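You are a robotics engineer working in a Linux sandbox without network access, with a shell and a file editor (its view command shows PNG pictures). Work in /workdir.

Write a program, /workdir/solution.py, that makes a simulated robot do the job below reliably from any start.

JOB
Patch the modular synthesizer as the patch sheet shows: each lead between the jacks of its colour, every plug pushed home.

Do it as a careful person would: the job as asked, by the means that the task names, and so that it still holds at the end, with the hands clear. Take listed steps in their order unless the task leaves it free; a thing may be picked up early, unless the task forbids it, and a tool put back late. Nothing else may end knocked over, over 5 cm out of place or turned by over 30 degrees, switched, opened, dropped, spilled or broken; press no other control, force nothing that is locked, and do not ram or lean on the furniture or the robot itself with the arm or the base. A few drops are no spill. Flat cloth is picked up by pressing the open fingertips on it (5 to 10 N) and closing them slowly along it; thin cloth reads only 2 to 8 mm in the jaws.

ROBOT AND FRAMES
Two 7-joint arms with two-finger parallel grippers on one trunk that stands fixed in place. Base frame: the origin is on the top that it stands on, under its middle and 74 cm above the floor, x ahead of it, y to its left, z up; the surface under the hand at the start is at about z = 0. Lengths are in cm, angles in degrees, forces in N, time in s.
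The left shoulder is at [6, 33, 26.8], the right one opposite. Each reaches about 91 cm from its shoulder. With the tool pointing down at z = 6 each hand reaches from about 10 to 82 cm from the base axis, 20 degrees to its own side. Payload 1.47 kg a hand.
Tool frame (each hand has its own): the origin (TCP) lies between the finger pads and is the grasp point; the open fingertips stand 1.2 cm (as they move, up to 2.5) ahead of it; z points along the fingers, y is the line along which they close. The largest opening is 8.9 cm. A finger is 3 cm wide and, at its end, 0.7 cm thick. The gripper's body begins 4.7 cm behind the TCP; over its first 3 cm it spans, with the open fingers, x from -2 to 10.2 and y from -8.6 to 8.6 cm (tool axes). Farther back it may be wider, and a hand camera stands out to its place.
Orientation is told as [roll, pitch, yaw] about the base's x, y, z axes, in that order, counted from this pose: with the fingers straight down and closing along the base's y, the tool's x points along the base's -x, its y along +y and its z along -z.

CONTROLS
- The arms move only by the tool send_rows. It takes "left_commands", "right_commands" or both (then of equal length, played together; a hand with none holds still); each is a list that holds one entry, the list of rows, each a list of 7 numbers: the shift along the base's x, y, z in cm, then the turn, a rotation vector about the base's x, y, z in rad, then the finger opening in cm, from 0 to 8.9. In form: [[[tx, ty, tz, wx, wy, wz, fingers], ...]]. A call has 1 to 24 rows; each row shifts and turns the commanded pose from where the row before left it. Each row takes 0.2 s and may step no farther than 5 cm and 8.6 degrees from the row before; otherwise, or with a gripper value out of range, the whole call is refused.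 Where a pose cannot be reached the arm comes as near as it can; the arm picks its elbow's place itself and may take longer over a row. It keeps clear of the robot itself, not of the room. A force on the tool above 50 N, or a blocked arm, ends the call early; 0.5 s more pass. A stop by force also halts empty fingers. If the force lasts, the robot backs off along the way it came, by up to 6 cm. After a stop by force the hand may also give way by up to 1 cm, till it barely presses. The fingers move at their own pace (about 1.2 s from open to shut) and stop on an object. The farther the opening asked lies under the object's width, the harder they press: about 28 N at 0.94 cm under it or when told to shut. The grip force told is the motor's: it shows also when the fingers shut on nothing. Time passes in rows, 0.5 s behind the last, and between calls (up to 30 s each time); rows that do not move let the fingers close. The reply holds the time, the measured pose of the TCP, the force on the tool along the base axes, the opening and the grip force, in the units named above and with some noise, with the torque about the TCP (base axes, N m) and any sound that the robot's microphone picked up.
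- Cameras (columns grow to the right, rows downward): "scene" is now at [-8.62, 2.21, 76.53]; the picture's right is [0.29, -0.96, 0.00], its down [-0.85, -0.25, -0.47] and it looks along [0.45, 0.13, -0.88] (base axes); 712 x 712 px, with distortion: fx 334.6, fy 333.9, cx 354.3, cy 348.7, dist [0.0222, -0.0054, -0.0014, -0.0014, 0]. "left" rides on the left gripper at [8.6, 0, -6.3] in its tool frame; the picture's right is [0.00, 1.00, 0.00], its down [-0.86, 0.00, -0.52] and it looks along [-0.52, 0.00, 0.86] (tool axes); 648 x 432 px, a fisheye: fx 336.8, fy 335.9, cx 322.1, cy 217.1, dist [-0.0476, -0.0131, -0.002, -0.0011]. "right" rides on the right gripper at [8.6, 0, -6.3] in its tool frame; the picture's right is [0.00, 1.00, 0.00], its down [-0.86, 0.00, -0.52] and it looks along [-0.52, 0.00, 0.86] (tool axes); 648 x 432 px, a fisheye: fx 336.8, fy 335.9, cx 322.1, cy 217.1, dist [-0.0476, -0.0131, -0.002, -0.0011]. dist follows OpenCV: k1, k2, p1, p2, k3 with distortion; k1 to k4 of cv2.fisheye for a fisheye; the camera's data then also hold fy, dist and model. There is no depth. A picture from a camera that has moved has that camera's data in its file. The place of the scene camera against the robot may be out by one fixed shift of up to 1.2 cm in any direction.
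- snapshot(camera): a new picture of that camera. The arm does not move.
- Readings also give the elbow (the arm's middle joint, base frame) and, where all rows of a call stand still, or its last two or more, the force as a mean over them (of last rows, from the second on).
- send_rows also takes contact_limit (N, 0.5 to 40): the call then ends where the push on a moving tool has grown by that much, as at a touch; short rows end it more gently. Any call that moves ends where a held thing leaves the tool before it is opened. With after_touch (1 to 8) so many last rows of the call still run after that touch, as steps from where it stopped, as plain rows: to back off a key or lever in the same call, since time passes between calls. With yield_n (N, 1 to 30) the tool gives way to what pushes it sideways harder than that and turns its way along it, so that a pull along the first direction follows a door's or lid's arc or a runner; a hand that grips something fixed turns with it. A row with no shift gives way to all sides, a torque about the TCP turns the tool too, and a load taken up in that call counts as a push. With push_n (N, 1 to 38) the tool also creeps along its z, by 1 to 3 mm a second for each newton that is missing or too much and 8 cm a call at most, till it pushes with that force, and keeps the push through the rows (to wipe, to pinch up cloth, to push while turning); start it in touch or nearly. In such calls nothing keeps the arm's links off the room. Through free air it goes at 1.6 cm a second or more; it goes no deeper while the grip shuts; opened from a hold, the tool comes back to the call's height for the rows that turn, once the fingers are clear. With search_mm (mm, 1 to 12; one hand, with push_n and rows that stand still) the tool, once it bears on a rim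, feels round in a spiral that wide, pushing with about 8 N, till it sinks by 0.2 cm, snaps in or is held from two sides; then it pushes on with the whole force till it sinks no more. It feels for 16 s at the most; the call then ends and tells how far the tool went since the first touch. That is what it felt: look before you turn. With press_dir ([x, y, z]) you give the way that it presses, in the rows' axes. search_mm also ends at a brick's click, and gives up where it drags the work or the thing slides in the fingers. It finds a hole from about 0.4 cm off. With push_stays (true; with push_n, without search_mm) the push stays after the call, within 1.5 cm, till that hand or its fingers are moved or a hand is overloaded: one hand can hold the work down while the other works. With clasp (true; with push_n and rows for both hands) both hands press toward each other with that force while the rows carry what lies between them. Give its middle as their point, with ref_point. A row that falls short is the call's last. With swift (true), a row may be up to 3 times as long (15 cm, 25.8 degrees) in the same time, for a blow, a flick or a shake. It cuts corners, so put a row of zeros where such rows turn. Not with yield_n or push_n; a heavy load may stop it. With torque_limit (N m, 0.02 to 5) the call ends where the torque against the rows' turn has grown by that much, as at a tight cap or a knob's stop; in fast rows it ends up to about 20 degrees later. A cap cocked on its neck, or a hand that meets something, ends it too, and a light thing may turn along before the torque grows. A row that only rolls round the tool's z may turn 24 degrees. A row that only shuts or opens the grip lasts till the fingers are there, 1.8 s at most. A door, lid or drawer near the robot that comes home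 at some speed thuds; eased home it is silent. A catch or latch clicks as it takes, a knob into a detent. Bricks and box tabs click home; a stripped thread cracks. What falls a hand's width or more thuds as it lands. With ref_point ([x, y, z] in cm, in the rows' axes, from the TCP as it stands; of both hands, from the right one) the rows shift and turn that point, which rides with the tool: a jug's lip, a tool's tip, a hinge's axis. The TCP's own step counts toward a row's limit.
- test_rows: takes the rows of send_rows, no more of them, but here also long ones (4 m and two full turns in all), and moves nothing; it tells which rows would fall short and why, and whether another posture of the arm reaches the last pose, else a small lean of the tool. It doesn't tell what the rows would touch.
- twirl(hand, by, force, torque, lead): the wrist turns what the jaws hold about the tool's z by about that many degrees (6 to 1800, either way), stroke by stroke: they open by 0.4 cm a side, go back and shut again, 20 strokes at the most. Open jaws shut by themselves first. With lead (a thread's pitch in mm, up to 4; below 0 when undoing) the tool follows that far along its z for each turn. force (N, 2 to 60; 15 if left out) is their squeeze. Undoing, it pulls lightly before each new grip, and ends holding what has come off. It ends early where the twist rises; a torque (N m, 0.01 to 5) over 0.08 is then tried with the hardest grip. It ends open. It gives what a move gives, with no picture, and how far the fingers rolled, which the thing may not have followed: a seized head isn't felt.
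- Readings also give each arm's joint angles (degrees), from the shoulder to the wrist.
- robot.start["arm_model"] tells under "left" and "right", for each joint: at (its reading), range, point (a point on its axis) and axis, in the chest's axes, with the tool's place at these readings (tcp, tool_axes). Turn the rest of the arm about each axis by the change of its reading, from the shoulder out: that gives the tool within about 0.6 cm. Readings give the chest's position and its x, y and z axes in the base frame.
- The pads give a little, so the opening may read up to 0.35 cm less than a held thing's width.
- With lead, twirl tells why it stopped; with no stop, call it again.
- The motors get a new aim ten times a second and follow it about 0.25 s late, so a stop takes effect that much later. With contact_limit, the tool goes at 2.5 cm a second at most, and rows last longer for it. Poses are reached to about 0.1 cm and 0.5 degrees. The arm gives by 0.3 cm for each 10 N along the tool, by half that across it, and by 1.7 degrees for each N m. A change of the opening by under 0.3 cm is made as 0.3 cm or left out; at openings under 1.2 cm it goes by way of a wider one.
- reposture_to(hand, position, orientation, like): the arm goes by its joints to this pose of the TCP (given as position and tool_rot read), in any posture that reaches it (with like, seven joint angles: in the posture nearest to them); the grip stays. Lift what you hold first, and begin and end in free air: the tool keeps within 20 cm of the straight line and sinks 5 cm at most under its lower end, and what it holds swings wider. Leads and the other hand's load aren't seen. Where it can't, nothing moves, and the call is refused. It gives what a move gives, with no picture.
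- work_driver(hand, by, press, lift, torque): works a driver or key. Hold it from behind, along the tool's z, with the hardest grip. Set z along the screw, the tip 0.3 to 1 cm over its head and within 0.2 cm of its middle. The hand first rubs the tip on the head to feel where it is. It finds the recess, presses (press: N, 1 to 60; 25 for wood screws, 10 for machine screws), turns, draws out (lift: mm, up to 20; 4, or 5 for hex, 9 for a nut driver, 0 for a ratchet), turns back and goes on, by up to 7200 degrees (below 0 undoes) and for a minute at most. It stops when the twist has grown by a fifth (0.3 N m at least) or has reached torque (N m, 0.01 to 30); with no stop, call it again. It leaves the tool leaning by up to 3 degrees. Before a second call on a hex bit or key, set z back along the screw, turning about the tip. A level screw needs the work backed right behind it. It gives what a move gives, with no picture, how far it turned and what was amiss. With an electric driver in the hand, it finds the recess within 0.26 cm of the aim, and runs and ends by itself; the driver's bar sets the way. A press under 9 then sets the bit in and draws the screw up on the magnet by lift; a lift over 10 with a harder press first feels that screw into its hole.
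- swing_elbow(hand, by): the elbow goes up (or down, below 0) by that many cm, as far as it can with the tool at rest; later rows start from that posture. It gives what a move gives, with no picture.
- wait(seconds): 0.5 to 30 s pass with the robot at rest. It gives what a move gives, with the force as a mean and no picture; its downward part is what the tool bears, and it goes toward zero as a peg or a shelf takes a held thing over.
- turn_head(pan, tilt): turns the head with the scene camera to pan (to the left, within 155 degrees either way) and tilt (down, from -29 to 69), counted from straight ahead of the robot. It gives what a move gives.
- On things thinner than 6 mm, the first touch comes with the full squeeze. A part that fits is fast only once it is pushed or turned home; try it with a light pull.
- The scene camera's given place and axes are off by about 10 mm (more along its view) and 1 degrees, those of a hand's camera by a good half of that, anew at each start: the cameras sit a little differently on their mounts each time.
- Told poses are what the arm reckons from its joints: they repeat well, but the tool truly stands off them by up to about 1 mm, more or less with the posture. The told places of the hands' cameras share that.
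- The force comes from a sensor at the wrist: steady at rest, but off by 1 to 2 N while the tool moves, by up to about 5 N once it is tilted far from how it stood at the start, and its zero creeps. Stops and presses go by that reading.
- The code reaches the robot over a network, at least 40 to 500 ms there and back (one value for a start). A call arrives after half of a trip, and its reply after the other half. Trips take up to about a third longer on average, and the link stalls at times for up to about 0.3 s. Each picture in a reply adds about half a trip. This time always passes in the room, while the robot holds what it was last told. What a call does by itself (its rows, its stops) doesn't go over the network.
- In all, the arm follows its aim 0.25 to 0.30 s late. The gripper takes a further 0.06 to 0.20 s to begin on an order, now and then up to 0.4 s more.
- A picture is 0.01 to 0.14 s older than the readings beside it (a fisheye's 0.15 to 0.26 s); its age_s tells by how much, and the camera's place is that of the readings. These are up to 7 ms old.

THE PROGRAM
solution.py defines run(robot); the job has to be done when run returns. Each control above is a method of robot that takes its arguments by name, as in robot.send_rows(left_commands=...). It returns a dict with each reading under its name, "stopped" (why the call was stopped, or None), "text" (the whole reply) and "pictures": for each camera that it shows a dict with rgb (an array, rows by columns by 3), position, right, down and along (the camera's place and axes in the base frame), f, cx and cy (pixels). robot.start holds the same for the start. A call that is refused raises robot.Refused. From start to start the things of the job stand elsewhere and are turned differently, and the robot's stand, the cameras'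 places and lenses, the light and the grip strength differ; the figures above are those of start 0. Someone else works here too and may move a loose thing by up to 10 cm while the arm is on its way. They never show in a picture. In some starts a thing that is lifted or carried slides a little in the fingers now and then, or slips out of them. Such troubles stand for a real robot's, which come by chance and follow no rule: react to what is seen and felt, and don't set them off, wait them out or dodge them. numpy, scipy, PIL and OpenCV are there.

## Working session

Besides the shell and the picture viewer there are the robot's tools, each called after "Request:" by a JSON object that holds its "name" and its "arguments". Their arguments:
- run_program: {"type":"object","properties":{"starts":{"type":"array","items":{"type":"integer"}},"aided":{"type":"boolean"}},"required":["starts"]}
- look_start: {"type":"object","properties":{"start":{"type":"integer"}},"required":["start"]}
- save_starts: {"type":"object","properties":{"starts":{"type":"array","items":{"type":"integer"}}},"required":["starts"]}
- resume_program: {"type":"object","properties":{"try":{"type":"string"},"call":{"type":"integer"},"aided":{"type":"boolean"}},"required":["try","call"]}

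Start 0 reads:
t: 0.0
left_position: [17.97, 71.24, 26.63]
left_tool_rot: [0.0, 0.0, 0.0]
left_ft_force: [0.0, 0.0, 0.0]
left_moment: [0.0, 0.0, 0.0]
left_gripper_width: 8.88
left_gripper_force: 0.0
left_joint angles: [-70.5, -14.6, -2.0, 125.8, -0.5, 68.8, 107.8]
left_elbow: [5.1, 30.9, 56.51]
right_position: [37.71, -10.64, 33.64]
right_tool_rot: [0.0, 0.0, 0.0]
right_ft_force: [0.0, 0.0, 0.0]
right_moment: [0.0, 0.0, 0.0]
right_gripper_width: 8.88
right_gripper_force: 0.1
right_joint angles: [47.1, -17.9, -10.0, 117.0, -3.1, 80.6, -141.8]
right_elbow: [3.89, -36.6, 56.3]
chest position: [0.0, 0.0, 26.8]
chest axes: [[1.0, -0.0004, 0.0], [0.0004, 1.0, 0.0], [0.0, 0.0, 1.0]]
head pan, tilt: [16.6, 62.1]
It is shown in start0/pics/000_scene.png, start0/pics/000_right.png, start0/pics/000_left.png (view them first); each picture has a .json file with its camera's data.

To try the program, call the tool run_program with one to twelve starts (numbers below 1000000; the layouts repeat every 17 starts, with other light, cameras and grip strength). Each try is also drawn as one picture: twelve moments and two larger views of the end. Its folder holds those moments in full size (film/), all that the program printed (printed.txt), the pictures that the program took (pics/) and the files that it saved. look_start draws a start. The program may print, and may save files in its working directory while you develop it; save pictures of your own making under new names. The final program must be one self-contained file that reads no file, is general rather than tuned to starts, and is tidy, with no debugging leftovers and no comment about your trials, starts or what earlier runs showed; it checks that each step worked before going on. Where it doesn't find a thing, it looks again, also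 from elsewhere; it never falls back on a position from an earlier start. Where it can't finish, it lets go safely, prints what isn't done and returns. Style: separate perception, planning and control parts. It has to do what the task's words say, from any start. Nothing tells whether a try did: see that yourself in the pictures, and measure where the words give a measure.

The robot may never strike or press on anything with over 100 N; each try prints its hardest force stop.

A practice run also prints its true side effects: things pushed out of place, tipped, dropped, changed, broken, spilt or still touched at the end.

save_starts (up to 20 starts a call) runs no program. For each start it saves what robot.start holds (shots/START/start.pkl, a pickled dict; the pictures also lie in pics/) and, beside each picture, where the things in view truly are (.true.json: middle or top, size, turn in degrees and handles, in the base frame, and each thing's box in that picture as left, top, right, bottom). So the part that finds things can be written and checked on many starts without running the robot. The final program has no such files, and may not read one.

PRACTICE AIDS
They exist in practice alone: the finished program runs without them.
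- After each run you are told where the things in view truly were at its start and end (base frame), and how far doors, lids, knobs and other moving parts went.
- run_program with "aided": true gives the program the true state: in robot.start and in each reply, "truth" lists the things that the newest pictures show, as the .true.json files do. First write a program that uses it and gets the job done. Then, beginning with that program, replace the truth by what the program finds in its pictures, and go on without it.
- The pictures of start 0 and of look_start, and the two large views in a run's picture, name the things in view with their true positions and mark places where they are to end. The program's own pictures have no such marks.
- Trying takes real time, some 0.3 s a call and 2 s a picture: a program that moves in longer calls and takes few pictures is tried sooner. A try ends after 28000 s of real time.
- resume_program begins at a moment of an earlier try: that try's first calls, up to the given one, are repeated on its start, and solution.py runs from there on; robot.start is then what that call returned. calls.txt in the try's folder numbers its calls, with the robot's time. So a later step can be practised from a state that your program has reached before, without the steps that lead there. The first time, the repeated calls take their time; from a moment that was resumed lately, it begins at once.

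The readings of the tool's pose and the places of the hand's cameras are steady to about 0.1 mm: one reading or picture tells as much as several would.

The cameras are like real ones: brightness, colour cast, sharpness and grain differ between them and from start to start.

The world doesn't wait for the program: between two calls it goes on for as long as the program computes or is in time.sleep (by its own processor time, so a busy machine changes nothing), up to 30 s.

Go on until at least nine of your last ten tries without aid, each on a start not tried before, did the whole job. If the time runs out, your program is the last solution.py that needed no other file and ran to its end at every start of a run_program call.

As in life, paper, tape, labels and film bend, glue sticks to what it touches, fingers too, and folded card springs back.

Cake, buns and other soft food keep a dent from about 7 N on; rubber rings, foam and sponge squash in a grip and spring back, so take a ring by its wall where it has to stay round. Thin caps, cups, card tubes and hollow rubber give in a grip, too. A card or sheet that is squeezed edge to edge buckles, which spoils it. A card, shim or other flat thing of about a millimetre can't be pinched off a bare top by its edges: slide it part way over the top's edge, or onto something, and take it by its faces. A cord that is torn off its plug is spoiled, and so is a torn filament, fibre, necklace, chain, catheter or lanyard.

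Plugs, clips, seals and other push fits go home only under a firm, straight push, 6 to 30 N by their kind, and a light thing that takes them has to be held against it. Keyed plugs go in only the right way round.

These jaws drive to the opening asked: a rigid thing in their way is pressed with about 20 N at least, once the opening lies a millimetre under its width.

```bash
cd /workdir; ls -laR . | head -50; cat start0/pics/*.json; nproc; free -g; python3 -c "import cv2, scipy, numpy; print(cv2.__version__, scipy.__version__, numpy.__version__)"; python3 --version
```

```text
.:
total 16
drwxr-xr-x  4 agent agent 4096 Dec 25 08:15 .
drwxr-xr-x 22 root  root  4096 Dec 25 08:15 ..
drwxr-xr-x  2 agent agent 4096 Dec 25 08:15 pics
drwxr-xr-x  3 agent agent 4096 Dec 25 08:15 start0

./pics:
total 8
drwxr-xr-x 2 agent agent 4096 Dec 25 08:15 .
drwxr-xr-x 4 agent agent 4096 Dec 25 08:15 ..

./start0:
total 12
drwxr-xr-x 3 agent agent 4096 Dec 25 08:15 .
drwxr-xr-x 4 agent agent 4096 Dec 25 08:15 ..
drwxr-xr-x 2 agent agent 4096 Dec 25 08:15 pics

./start0/pics:
total 1544
drwxr-xr-x 2 agent agent   4096 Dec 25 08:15 .
drwxr-xr-x 3 agent agent   4096 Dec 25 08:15 ..
-rw-r--r-- 1 agent agent    270 Jan  1  1970 000_left.json
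-rw-r--r-- 1 agent agent 367783 Jan  1  1970 000_left.png
-rw-r--r-- 1 agent agent    272 Jan  1  1970 000_right.json
-rw-r--r-- 1 agent agent 398949 Jan  1  1970 000_right.png
-rw-r--r-- 1 agent agent    274 Jan  1  1970 000_scene.json
-rw-r--r-- 1 agent agent 789222 Jan  1  1970 000_scene.png
{"position": [9.35, 71.26, 32.98], "right": [-0.0017, 1.0, -0.0009], "down": [0.8556, 0.0019, 0.5177], "along": [0.5177, 0.0001, -0.8556], "f": 336.8, "cx": 322.1, "cy": 217.1, "fy": 335.9, "dist": [-0.0476, -0.0131, -0.002, -0.0011], "model": "fisheye", "age_s": 0.183}{"position": [29.11, -10.68, 40.0], "right": [-0.0005, 1.0, -0.0005], "down": [0.8555, 0.0006, 0.5177], "along": [0.5177, -0.0001, -0.8555], "f": 336.8, "cx": 322.1, "cy": 217.1, "fy": 335.9, "dist": [-0.0476, -0.0131, -0.002, -0.0011], "model": "fisheye", "age_s": 0.193}{"position": [-8.62, 2.21, 76.53], "right": [0.2858, -0.9583, 0.0], "down": [-0.8466, -0.2525, -0.4686], "along": [0.4491, 0.1339, -0.8834], "f": 334.6, "cx": 354.3, "cy": 348.7, "fy": 333.9, "dist": [0.0222, -0.0054, -0.0014, -0.0014, 0], "model": "radial", "age_s": 0.117}2
               total        used        free      shared  buff/cache   available
Mem:               3           0           3           0           0           3
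Swap:              0           0           0
4.12.0 1.16.1 2.3.5
Python 3.13.15
```

View /workdir/start0/pics/000_scene.png

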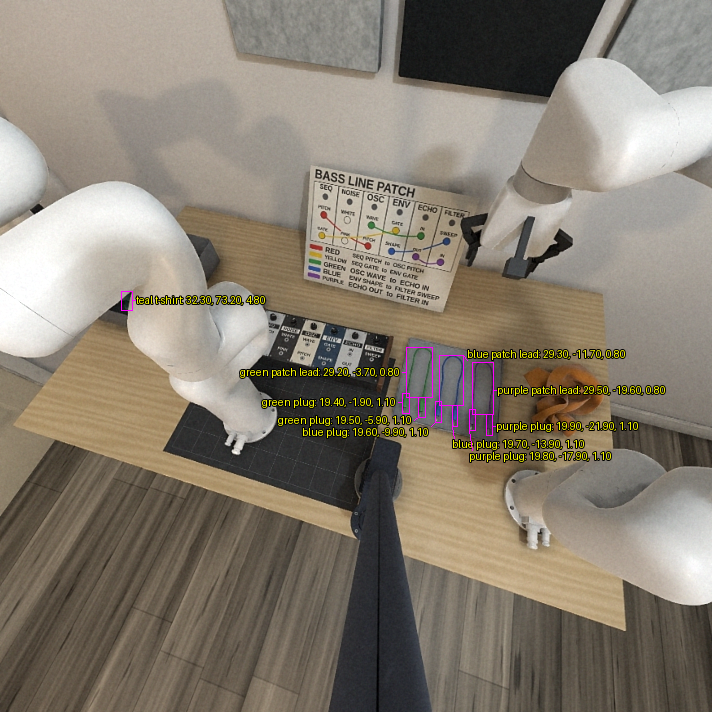

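View /workdir/start0/pics/000_right.png

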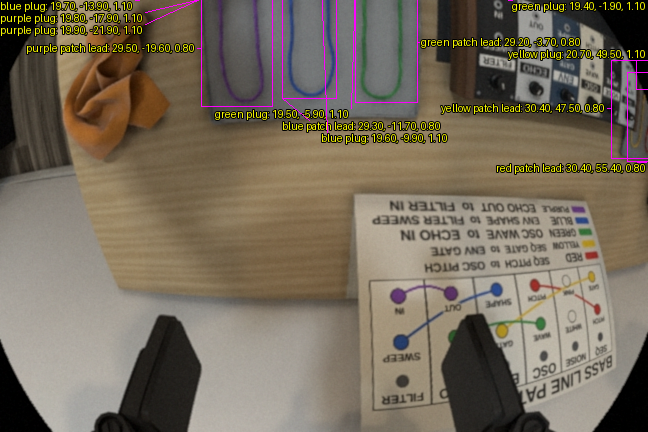

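View /workdir/start0/pics/000_left.png

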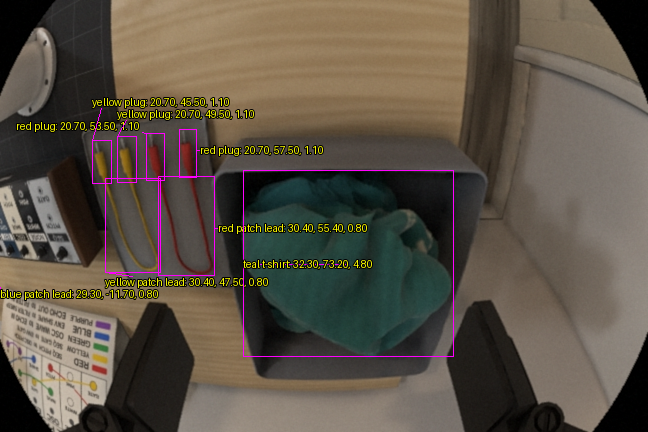

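Request:
{"name": "save_starts", "arguments": {"starts": [0,1,2,3,4,5,6,7,8,9,10,11,12,13,14,15,16]}}

```text
shots/0: start.pkl, pics/000_scene.true.json, pics/000_right.true.json, pics/000_left.true.json
shots/1: start.pkl, pics/000_scene.true.json, pics/000_right.true.json, pics/000_left.true.json
shots/2: start.pkl, pics/000_scene.true.json, pics/000_right.true.json, pics/000_left.true.json
shots/3: start.pkl, pics/000_scene.true.json, pics/000_right.true.json, pics/000_left.true.json
shots/4: start.pkl, pics/000_scene.true.json, pics/000_right.true.json, pics/000_left.true.json
shots/5: start.pkl, pics/000_scene.true.json, pics/000_right.true.json, pics/000_left.true.json
shots/6: start.pkl, pics/000_scene.true.json, pics/000_right.true.json, pics/000_left.true.json
shots/7: start.pkl, pics/000_scene.true.json, pics/000_right.true.json, pics/000_left.true.json
shots/8: start.pkl, pics/000_scene.true.json, pics/000_right.true.json, pics/000_left.true.json
shots/9: start.pkl, pics/000_scene.true.json, pics/000_right.true.json, pics/000_left.true.json
shots/10: start.pkl, pics/000_scene.true.json, pics/000_right.true.json, pics/000_left.true.json
shots/11: start.pkl, pics/000_scene.true.json, pics/000_right.true.json, pics/000_left.true.json
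shots/12: start.pkl, pics/000_scene.true.json, pics/000_right.true.json, pics/000_left.true.json
shots/13: start.pkl, pics/000_scene.true.json, pics/000_right.true.json, pics/000_left.true.json
shots/14: start.pkl, pics/000_scene.true.json, pics/000_right.true.json, pics/000_left.true.json
shots/15: start.pkl, pics/000_scene.true.json, pics/000_right.true.json, pics/000_left.true.json
shots/16: start.pkl, pics/000_scene.true.json, pics/000_right.true.json, pics/000_left.true.json
```

Request:
{"name": "look_start", "arguments": {"start": 1}}

```text
t: 0.0
left_position: [9.95, 72.87, 34.41]
left_tool_rot: [0.0, 0.0, -0.1]
left_ft_force: [0.0, 0.0, 0.0]
left_moment: [0.0, 0.0, 0.0]
left_gripper_width: 8.88
left_gripper_force: 0.0
left_joint angles: [-81.0, -15.1, -2.9, 113.6, -0.8, 81.5, 96.3]
left_elbow: [5.28, 30.51, 56.51]
right_position: [46.27, 3.03, 27.54]
right_tool_rot: [0.1, 0.0, -0.2]
right_ft_force: [0.0, 0.0, 0.0]
right_moment: [0.0, 0.0, 0.0]
right_gripper_width: 8.88
right_gripper_force: 0.0
right_joint angles: [33.9, 12.4, 9.0, 93.9, -2.0, 73.7, -136.6]
right_elbow: [15.02, -26.0, 54.3]
chest position: [-0.01, -0.01, 26.8]
chest axes: [[1.0, -0.0004, 0.0], [0.0004, 1.0, 0.0], [0.0, 0.0, 1.0]]
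head pan, tilt: [25.4, 61.0]
pictures: runs/002_start1/pics/000_scene.png, runs/002_start1/pics/000_right.png, runs/002_start1/pics/000_left.png
```

```bash
cd /workdir; ls shots/0 shots/0/pics; for f in shots/0/pics/*.true.json; do echo $f; cat $f; echo; done; python3 -c "
import pickle
d=pickle.load(open('shots/0/start.pkl','rb'))
for k,v in d.items():
    if k=='pictures':
        for c,p in v.items(): print(c,{a:(b if a!='rgb' else b.shape) for a,b in p.items()})
    else: print(k,repr(v))
"
```

```text
shots/0:
pics
start.pkl

shots/0/pics:
000_left.json
000_left.png
000_left.true.json
000_right.json
000_right.png
000_right.true.json
000_scene.json
000_scene.png
000_scene.true.json
shots/0/pics/000_left.true.json
{"time_s": 0.0, "things": [{"name": "red patch lead", "centre": [30.4, 55.4, 0.8], "corners": [[23.0, 53.5, 1.1], [36.3, 53.8, 0.7], [36.7, 56.9, 0.7], [23.0, 57.5, 1.1]], "top_z": 1.1, "box": [158, 176, 214, 275]}, {"name": "red plug", "centre": [20.7, 57.5, 1.1], "size": [1.1, 1.1, 5.1], "yaw": -90.0, "tilt": 90, "foot_top_z": [0.5, 1.6], "box": [179, 129, 196, 177]}, {"name": "red plug", "centre": [20.7, 53.5, 1.1], "size": [1.1, 1.1, 5.1], "yaw": -90.0, "tilt": 90, "foot_top_z": [0.5, 1.6], "box": [146, 133, 164, 180]}, {"name": "yellow patch lead", "centre": [30.4, 47.5, 0.8], "corners": [[23.0, 45.5, 1.1], [36.3, 46.4, 0.7], [36.3, 49.2, 0.7], [23.0, 49.5, 1.1]], "top_z": 1.1, "box": [105, 178, 160, 272]}, {"name": "yellow plug", "centre": [20.7, 49.5, 1.1], "size": [1.1, 1.1, 5.1], "yaw": -90.0, "tilt": 90, "foot_top_z": [0.5, 1.6], "box": [117, 136, 136, 182]}, {"name": "yellow plug", "centre": [20.7, 45.5, 1.1], "size": [1.1, 1.1, 5.1], "yaw": -90.0, "tilt": 90, "foot_top_z": [0.5, 1.6], "box": [92, 140, 111, 183]}, {"name": "green patch lead", "centre":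 [29.2, -3.7, 0.8], "corners": [[21.9, -5.8, 1.1], [35.3, -5.4, 0.7], [35.3, -2.2, 0.7], [21.8, -1.8, 1.1]], "top_z": 1.1}, {"name": "green plug", "centre": [19.4, -1.9, 1.1], "size": [1.1, 1.1, 5.1], "yaw": -89.0, "tilt": 90, "foot_top_z": [0.5, 1.6]}, {"name": "green plug", "centre": [19.5, -5.9, 1.1], "size": [1.1, 1.1, 5.1], "yaw": -89.0, "tilt": 90, "foot_top_z": [0.5, 1.6]}, {"name": "blue patch lead", "centre": [29.3, -11.7, 0.8], "corners": [[22.0, -13.8, 1.1], [34.8, -13.4, 0.7], [35.0, -10.2, 0.7], [21.9, -9.8, 1.1]], "top_z": 1.1, "box": [-25, 226, -20, 246]}, {"name": "blue plug", "centre": [19.6, -9.9, 1.1], "size": [1.1, 1.1, 5.1], "yaw": -89.0, "tilt": 90, "foot_top_z": [0.5, 1.6]}, {"name": "blue plug", "centre": [19.7, -13.9, 1.1], "size": [1.1, 1.1, 5.1], "yaw": -89.0, "tilt": 90, "foot_top_z": [0.5, 1.6]}, {"name": "purple patch lead", "centre": [29.5, -19.6, 0.8], "corners": [[22.2, -21.8, 1.1], [35.5, -20.7, 0.7], [35.4, -17.8, 0.7], [22.1, -17.8, 1.1]], "top_z": 1.1}, {"name": "purple plug", "centre": [19.8, -17.9, 1.1], "size": [1.1, 1.1, 5.1], "yaw": -89.0, "tilt": 90, "foot_top_z": [0.5, 1.6]}, {"name": "purple plug", "centre": [19.9, -21.9, 1.1], "size": [1.1, 1.1, 5.1], "yaw": -89.0, "tilt": 90, "foot_top_z": [0.5, 1.6]}, {"name": "teal t-shirt", "centre": [32.3, 73.2, 4.8], "corners": [[25.2, 64.1, 0.7], [47.0, 66.7, 1.1], [42.4, 81.6, 0.6], [24.7, 79.5, 6.5]], "top_z": 14.8, "own_corners": [[33.1, 63.8, 0.7], [30.4, 74.2, 0.6], [45.2, 65.1, 1.6], [26.3, 66.3, 0.5]], "lies_open": 0.12, "neck": [35.5, 84.2, 0.9], "box": [243, 170, 453, 356]}]}
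shots/0/pics/000_right.true.json
{"time_s": 0.0, "things": [{"name": "red patch lead", "centre": [30.4, 55.4, 0.8], "corners": [[23.0, 53.5, 1.1], [36.3, 53.8, 0.7], [36.7, 56.9, 0.7], [23.0, 57.5, 1.1]], "top_z": 1.1, "box": [627, 72, 666, 161]}, {"name": "red plug", "centre": [20.7, 57.5, 1.1], "size": [1.1, 1.1, 5.1], "yaw": -90.0, "tilt": 90, "foot_top_z": [0.5, 1.6]}, {"name": "red plug", "centre": [20.7, 53.5, 1.1], "size": [1.1, 1.1, 5.1], "yaw": -90.0, "tilt": 90, "foot_top_z": [0.5, 1.6]}, {"name": "yellow patch lead", "centre": [30.4, 47.5, 0.8], "corners": [[23.0, 45.5, 1.1], [36.3, 46.4, 0.7], [36.3, 49.2, 0.7], [23.0, 49.5, 1.1]], "top_z": 1.1, "box": [611, 60, 662, 158]}, {"name": "yellow plug", "centre": [20.7, 49.5, 1.1], "size": [1.1, 1.1, 5.1], "yaw": -90.0, "tilt": 90, "foot_top_z": [0.5, 1.6], "box": [636, 60, 651, 89]}, {"name": "yellow plug", "centre": [20.7, 45.5, 1.1], "size": [1.1, 1.1, 5.1], "yaw": -90.0, "tilt": 90, "foot_top_z": [0.5, 1.6]}, {"name": "green patch lead", "centre": [29.2, -3.7, 0.8], "corners": [[21.9, -5.8, 1.1], [35.3, -5.4, 0.7], [35.3, -2.2, 0.7], [21.8, -1.8, 1.1]], "top_z": 1.1, "box": [355, -18, 417, 102]}, {"name": "green plug", "centre": [19.4, -1.9, 1.1], "size": [1.1, 1.1, 5.1], "yaw": -89.0, "tilt": 90, "foot_top_z": [0.5, 1.6], "box": [389, -53, 410, -12]}, {"name": "green plug", "centre": [19.5, -5.9, 1.1], "size": [1.1, 1.1, 5.1], "yaw": -89.0, "tilt": 90, "foot_top_z": [0.5, 1.6], "box": [355, -54, 371, -16]}, {"name": "blue patch lead", "centre": [29.3, -11.7, 0.8], "corners": [[22.0, -13.8, 1.1], [34.8, -13.4, 0.7], [35.0, -10.2, 0.7], [21.9, -9.8, 1.1]], "top_z": 1.1, "box": [282, -18, 336, 98]}, {"name": "blue plug", "centre": [19.6, -9.9, 1.1], "size": [1.1, 1.1, 5.1], "yaw": -89.0, "tilt": 90, "foot_top_z":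 [0.5, 1.6], "box": [321, -55, 333, -17]}, {"name": "blue plug", "centre": [19.7, -13.9, 1.1], "size": [1.1, 1.1, 5.1], "yaw": -89.0, "tilt": 90, "foot_top_z": [0.5, 1.6], "box": [281, -54, 297, -15]}, {"name": "purple patch lead", "centre": [29.5, -19.6, 0.8], "corners": [[22.2, -21.8, 1.1], [35.5, -20.7, 0.7], [35.4, -17.8, 0.7], [22.1, -17.8, 1.1]], "top_z": 1.1, "box": [201, -13, 272, 106]}, {"name": "purple plug", "centre": [19.8, -17.9, 1.1], "size": [1.1, 1.1, 5.1], "yaw": -89.0, "tilt": 90, "foot_top_z": [0.5, 1.6], "box": [243, -50, 264, -11]}, {"name": "purple plug", "centre": [19.9, -21.9, 1.1], "size": [1.1, 1.1, 5.1], "yaw": -89.0, "tilt": 90, "foot_top_z": [0.5, 1.6], "box": [208, -45, 232, -5]}, {"name": "teal t-shirt", "centre": [32.3, 73.2, 4.8], "corners": [[25.2, 64.1, 0.7], [47.0, 66.7, 1.1], [42.4, 81.6, 0.6], [24.7, 79.5, 6.5]], "top_z": 14.8, "own_corners": [[33.1, 63.8, 0.7], [30.4, 74.2, 0.6], [45.2, 65.1, 1.6], [26.3, 66.3, 0.5]], "lies_open": 0.12, "neck": [35.5, 84.2, 0.9]}]}
shots/0/pics/000_scene.true.json
{"time_s": 0.0, "things": [{"name": "red patch lead", "centre": [30.4, 55.4, 0.8], "corners": [[23.0, 53.5, 1.1], [36.3, 53.8, 0.7], [36.7, 56.9, 0.7], [23.0, 57.5, 1.1]], "top_z": 1.1}, {"name": "red plug", "centre": [20.7, 57.5, 1.1], "size": [1.1, 1.1, 5.1], "yaw": -90.0, "tilt": 90, "foot_top_z": [0.5, 1.6]}, {"name": "red plug", "centre": [20.7, 53.5, 1.1], "size": [1.1, 1.1, 5.1], "yaw": -90.0, "tilt": 90, "foot_top_z": [0.5, 1.6]}, {"name": "yellow patch lead", "centre": [30.4, 47.5, 0.8], "corners": [[23.0, 45.5, 1.1], [36.3, 46.4, 0.7], [36.3, 49.2, 0.7], [23.0, 49.5, 1.1]], "top_z": 1.1}, {"name": "yellow plug", "centre": [20.7, 49.5, 1.1], "size": [1.1, 1.1, 5.1], "yaw": -90.0, "tilt": 90, "foot_top_z": [0.5, 1.6]}, {"name": "yellow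 plug", "centre": [20.7, 45.5, 1.1], "size": [1.1, 1.1, 5.1], "yaw": -90.0, "tilt": 90, "foot_top_z": [0.5, 1.6]}, {"name": "green patch lead", "centre": [29.2, -3.7, 0.8], "corners": [[21.9, -5.8, 1.1], [35.3, -5.4, 0.7], [35.3, -2.2, 0.7], [21.8, -1.8, 1.1]], "top_z": 1.1, "box": [406, 347, 432, 397]}, {"name": "green plug", "centre": [19.4, -1.9, 1.1], "size": [1.1, 1.1, 5.1], "yaw": -89.0, "tilt": 90, "foot_top_z": [0.5, 1.6], "box": [402, 393, 409, 413]}, {"name": "green plug", "centre": [19.5, -5.9, 1.1], "size": [1.1, 1.1, 5.1], "yaw": -89.0, "tilt": 90, "foot_top_z": [0.5, 1.6], "box": [418, 397, 425, 417]}, {"name": "blue patch lead", "centre": [29.3, -11.7, 0.8], "corners": [[22.0, -13.8, 1.1], [34.8, -13.4, 0.7], [35.0, -10.2, 0.7], [21.9, -9.8, 1.1]], "top_z": 1.1, "box": [439, 355, 463, 405]}, {"name": "blue plug", "centre": [19.6, -9.9, 1.1], "size": [1.1, 1.1, 5.1], "yaw": -89.0, "tilt": 90, "foot_top_z": [0.5, 1.6], "box": [435, 401, 441, 422]}, {"name": "blue plug", "centre": [19.7, -13.9, 1.1], "size": [1.1, 1.1, 5.1], "yaw": -89.0, "tilt": 90, "foot_top_z": [0.5, 1.6], "box": [452, 405, 457, 426]}, {"name": "purple patch lead", "centre": [29.5, -19.6, 0.8], "corners": [[22.2, -21.8, 1.1], [35.5, -20.7, 0.7], [35.4, -17.8, 0.7], [22.1, -17.8, 1.1]], "top_z": 1.1, "box": [472, 362, 493, 414]}, {"name": "purple plug", "centre": [19.8, -17.9, 1.1], "size": [1.1, 1.1, 5.1], "yaw": -89.0, "tilt": 90, "foot_top_z": [0.5, 1.6], "box": [469, 409, 475, 430]}, {"name": "purple plug", "centre": [19.9, -21.9, 1.1], "size": [1.1, 1.1, 5.1], "yaw": -89.0, "tilt": 90, "foot_top_z": [0.5, 1.6], "box": [486, 414, 492, 435]}, {"name": "teal t-shirt", "centre": [32.3, 73.2, 4.8], "corners": [[25.2, 64.1, 0.7], [47.0, 66.7, 1.1], [42.4, 81.6, 0.6], [24.7, 79.5, 6.5]], "top_z":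 14.8, "own_corners": [[33.1, 63.8, 0.7], [30.4, 74.2, 0.6], [45.2, 65.1, 1.6], [26.3, 66.3, 0.5]], "lies_open": 0.12, "neck": [35.5, 84.2, 0.9], "box": [121, 291, 132, 310]}]}
stopped None
text 't: 0.0\nleft_position: [17.97, 71.24, 26.63]\nleft_tool_rot: [0.0, 0.0, 0.0]\nleft_ft_force: [0.0, 0.0, 0.0]\nleft_moment: [0.0, 0.0, 0.0]\nleft_gripper_width: 8.88\nleft_gripper_force: 0.0\nleft_joint angles: [-70.5, -14.6, -2.0, 125.8, -0.5, 68.8, 107.8]\nleft_elbow: [5.1, 30.9, 56.51]\nright_position: [37.71, -10.64, 33.64]\nright_tool_rot: [0.0, 0.0, 0.0]\nright_ft_force: [0.0, 0.0, 0.0]\nright_moment: [0.0, 0.0, 0.0]\nright_gripper_width: 8.88\nright_gripper_force: 0.1\nright_joint angles: [47.1, -17.9, -10.0, 117.0, -3.1, 80.6, -141.8]\nright_elbow: [3.89, -36.6, 56.3]\nchest position: [0.0, 0.0, 26.8]\nchest axes: [[1.0, -0.0004, 0.0], [0.0004, 1.0, 0.0], [0.0, 0.0, 1.0]]\nhead pan, tilt: [16.6, 62.1]'
t 0.0
left_position [17.97, 71.24, 26.63]
left_tool_rot [0.0, 0.0, 0.0]
left_ft_force [0.0, 0.0, 0.0]
left_moment [0.0, 0.0, 0.0]
left_gripper_width 8.88
left_gripper_force 0.0
left_joint angles [-70.5, -14.6, -2.0, 125.8, -0.5, 68.8, 107.8]
left_elbow [5.1, 30.9, 56.51]
right_position [37.71, -10.64, 33.64]
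right_tool_rot [0.0, 0.0, 0.0]
right_ft_force [0.0, 0.0, 0.0]
right_moment [0.0, 0.0, 0.0]
right_gripper_width 8.88
right_gripper_force 0.1
right_joint angles [47.1, -17.9, -10.0, 117.0, -3.1, 80.6, -141.8]
right_elbow [3.89, -36.6, 56.3]
chest position [0.0, 0.0, 26.8]
chest axes [[1.0, -0.0004, 0.0], [0.0004, 1.0, 0.0], [0.0, 0.0, 1.0]]
head pan, tilt [16.6, 62.1]
scene {'position': array([-8.62,  2.21, 76.53]), 'right': array([ 0.2858, -0.9583,  0.    ]), 'down': array([-0.8466, -0.2525, -0.4686]), 'along': array([ 0.4491,  0.1339, -0.8834]), 'f': 334.6, 'cx': 354.3, 'cy': 348.7, 'fy': 333.9, 'dist': array([ 0.0222, -0.0054, -0.0014, -0.0014,  0.    ]), 'model': 'radial', 'age_s': 0.117, 'rgb': (712, 712, 3)}
right {'position': array([ 29.11, -10.68,  40.  ]), 'right': array([-5.e-04,  1.e+00, -5.e-04]), 'down': array([8.555e-01, 6.000e-04, 5.177e-01]), 'along': array([ 5.177e-01, -1.000e-04, -8.555e-01]), 'f': 336.8, 'cx': 322.1, 'cy': 217.1, 'fy': 335.9, 'dist': array([-0.0476, -0.0131, -0.002 , -0.0011]), 'model': 'fisheye', 'age_s': 0.193, 'rgb': (432, 648, 3)}
left {'position': array([ 9.35, 71.26, 32.98]), 'right': array([-1.7e-03,  1.0e+00, -9.0e-04]), 'down': array([0.8556, 0.0019, 0.5177]), 'along': array([ 5.177e-01,  1.000e-04, -8.556e-01]), 'f': 336.8, 'cx': 322.1, 'cy': 217.1, 'fy': 335.9, 'dist': array([-0.0476, -0.0131, -0.002 , -0.0011]), 'model': 'fisheye', 'age_s': 0.183, 'rgb': (432, 648, 3)}
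arm_model {'left': {'at': [-70.5, -14.57, -1.96, 125.78, -0.5, 68.78, 107.83], 'range': [[-175.0, 175.0], [-116.0, 118.0], [-175.0, 175.0], [-3.0, 181.0], [-175.0, 175.0], [-95.0, 178.0], [-175.0, 175.0]], 'point': [[6.0, 33.0, 0.0], [6.0, 33.0, 0.0], [3.54, 26.05, 28.36], [5.06, 30.9, 29.68], [15.61, 63.99, 24.51], [15.61, 63.99, 24.51], [17.93, 71.23, 14.81]], 'axis': [[0.0, 0.0, -1.0], [-0.9426, 0.3338, 0.0], [0.084, 0.2372, -0.9678], [-0.9532, 0.3024, -0.0086], [-0.2848, -0.8876, 0.3619], [-0.9522, 0.3054, -0.0005], [-0.0005, 0.0001, 1.0]], 'slides': [False, False, False, False, False, False, False], 'tcp': [17.94, 71.23, -0.17], 'tool_axes': [[-1.0, -0.0008, -0.0005], [-0.0008, 1.0, -0.0001], [0.0005, -0.0001, -1.0]]}, 'right': {'at': [47.13, -17.89, -9.98, 117.03, -3.11, 80.61, -141.85], 'range': [[-175.0, 175.0], [-116.0, 118.0], [-175.0, 175.0], [-3.0, 181.0], [-175.0, 175.0], [-95.0, 178.0], [-175.0, 175.0]], 'point': [[6.0, -33.0, 0.0], [6.0, -33.0, 0.0], [-0.12, -39.6, 27.89], [3.89, -36.61, 29.47], [31.72, -15.3, 31.53], [31.72, -15.3, 31.53], [37.7, -10.6, 21.83]], 'axis': [[0.0, 0.0, 1.0], [-0.7329, 0.6803, 0.0], [-0.209, -0.2252, 0.9516], [-0.6096, 0.7909, 0.0533], [0.7761, 0.6092, -0.1629], [-0.6174, 0.7866, -0.0002], [0.0004, 0.0, -1.0]], 'slides': [False, False, False, False, False, False, False], 'tcp': [37.71, -10.6, 6.85], 'tool_axes': [[-1.0, 0.0004, -0.0004], [0.0004, 1.0, 0.0], [0.0004, 0.0, -1.0]]}}
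```

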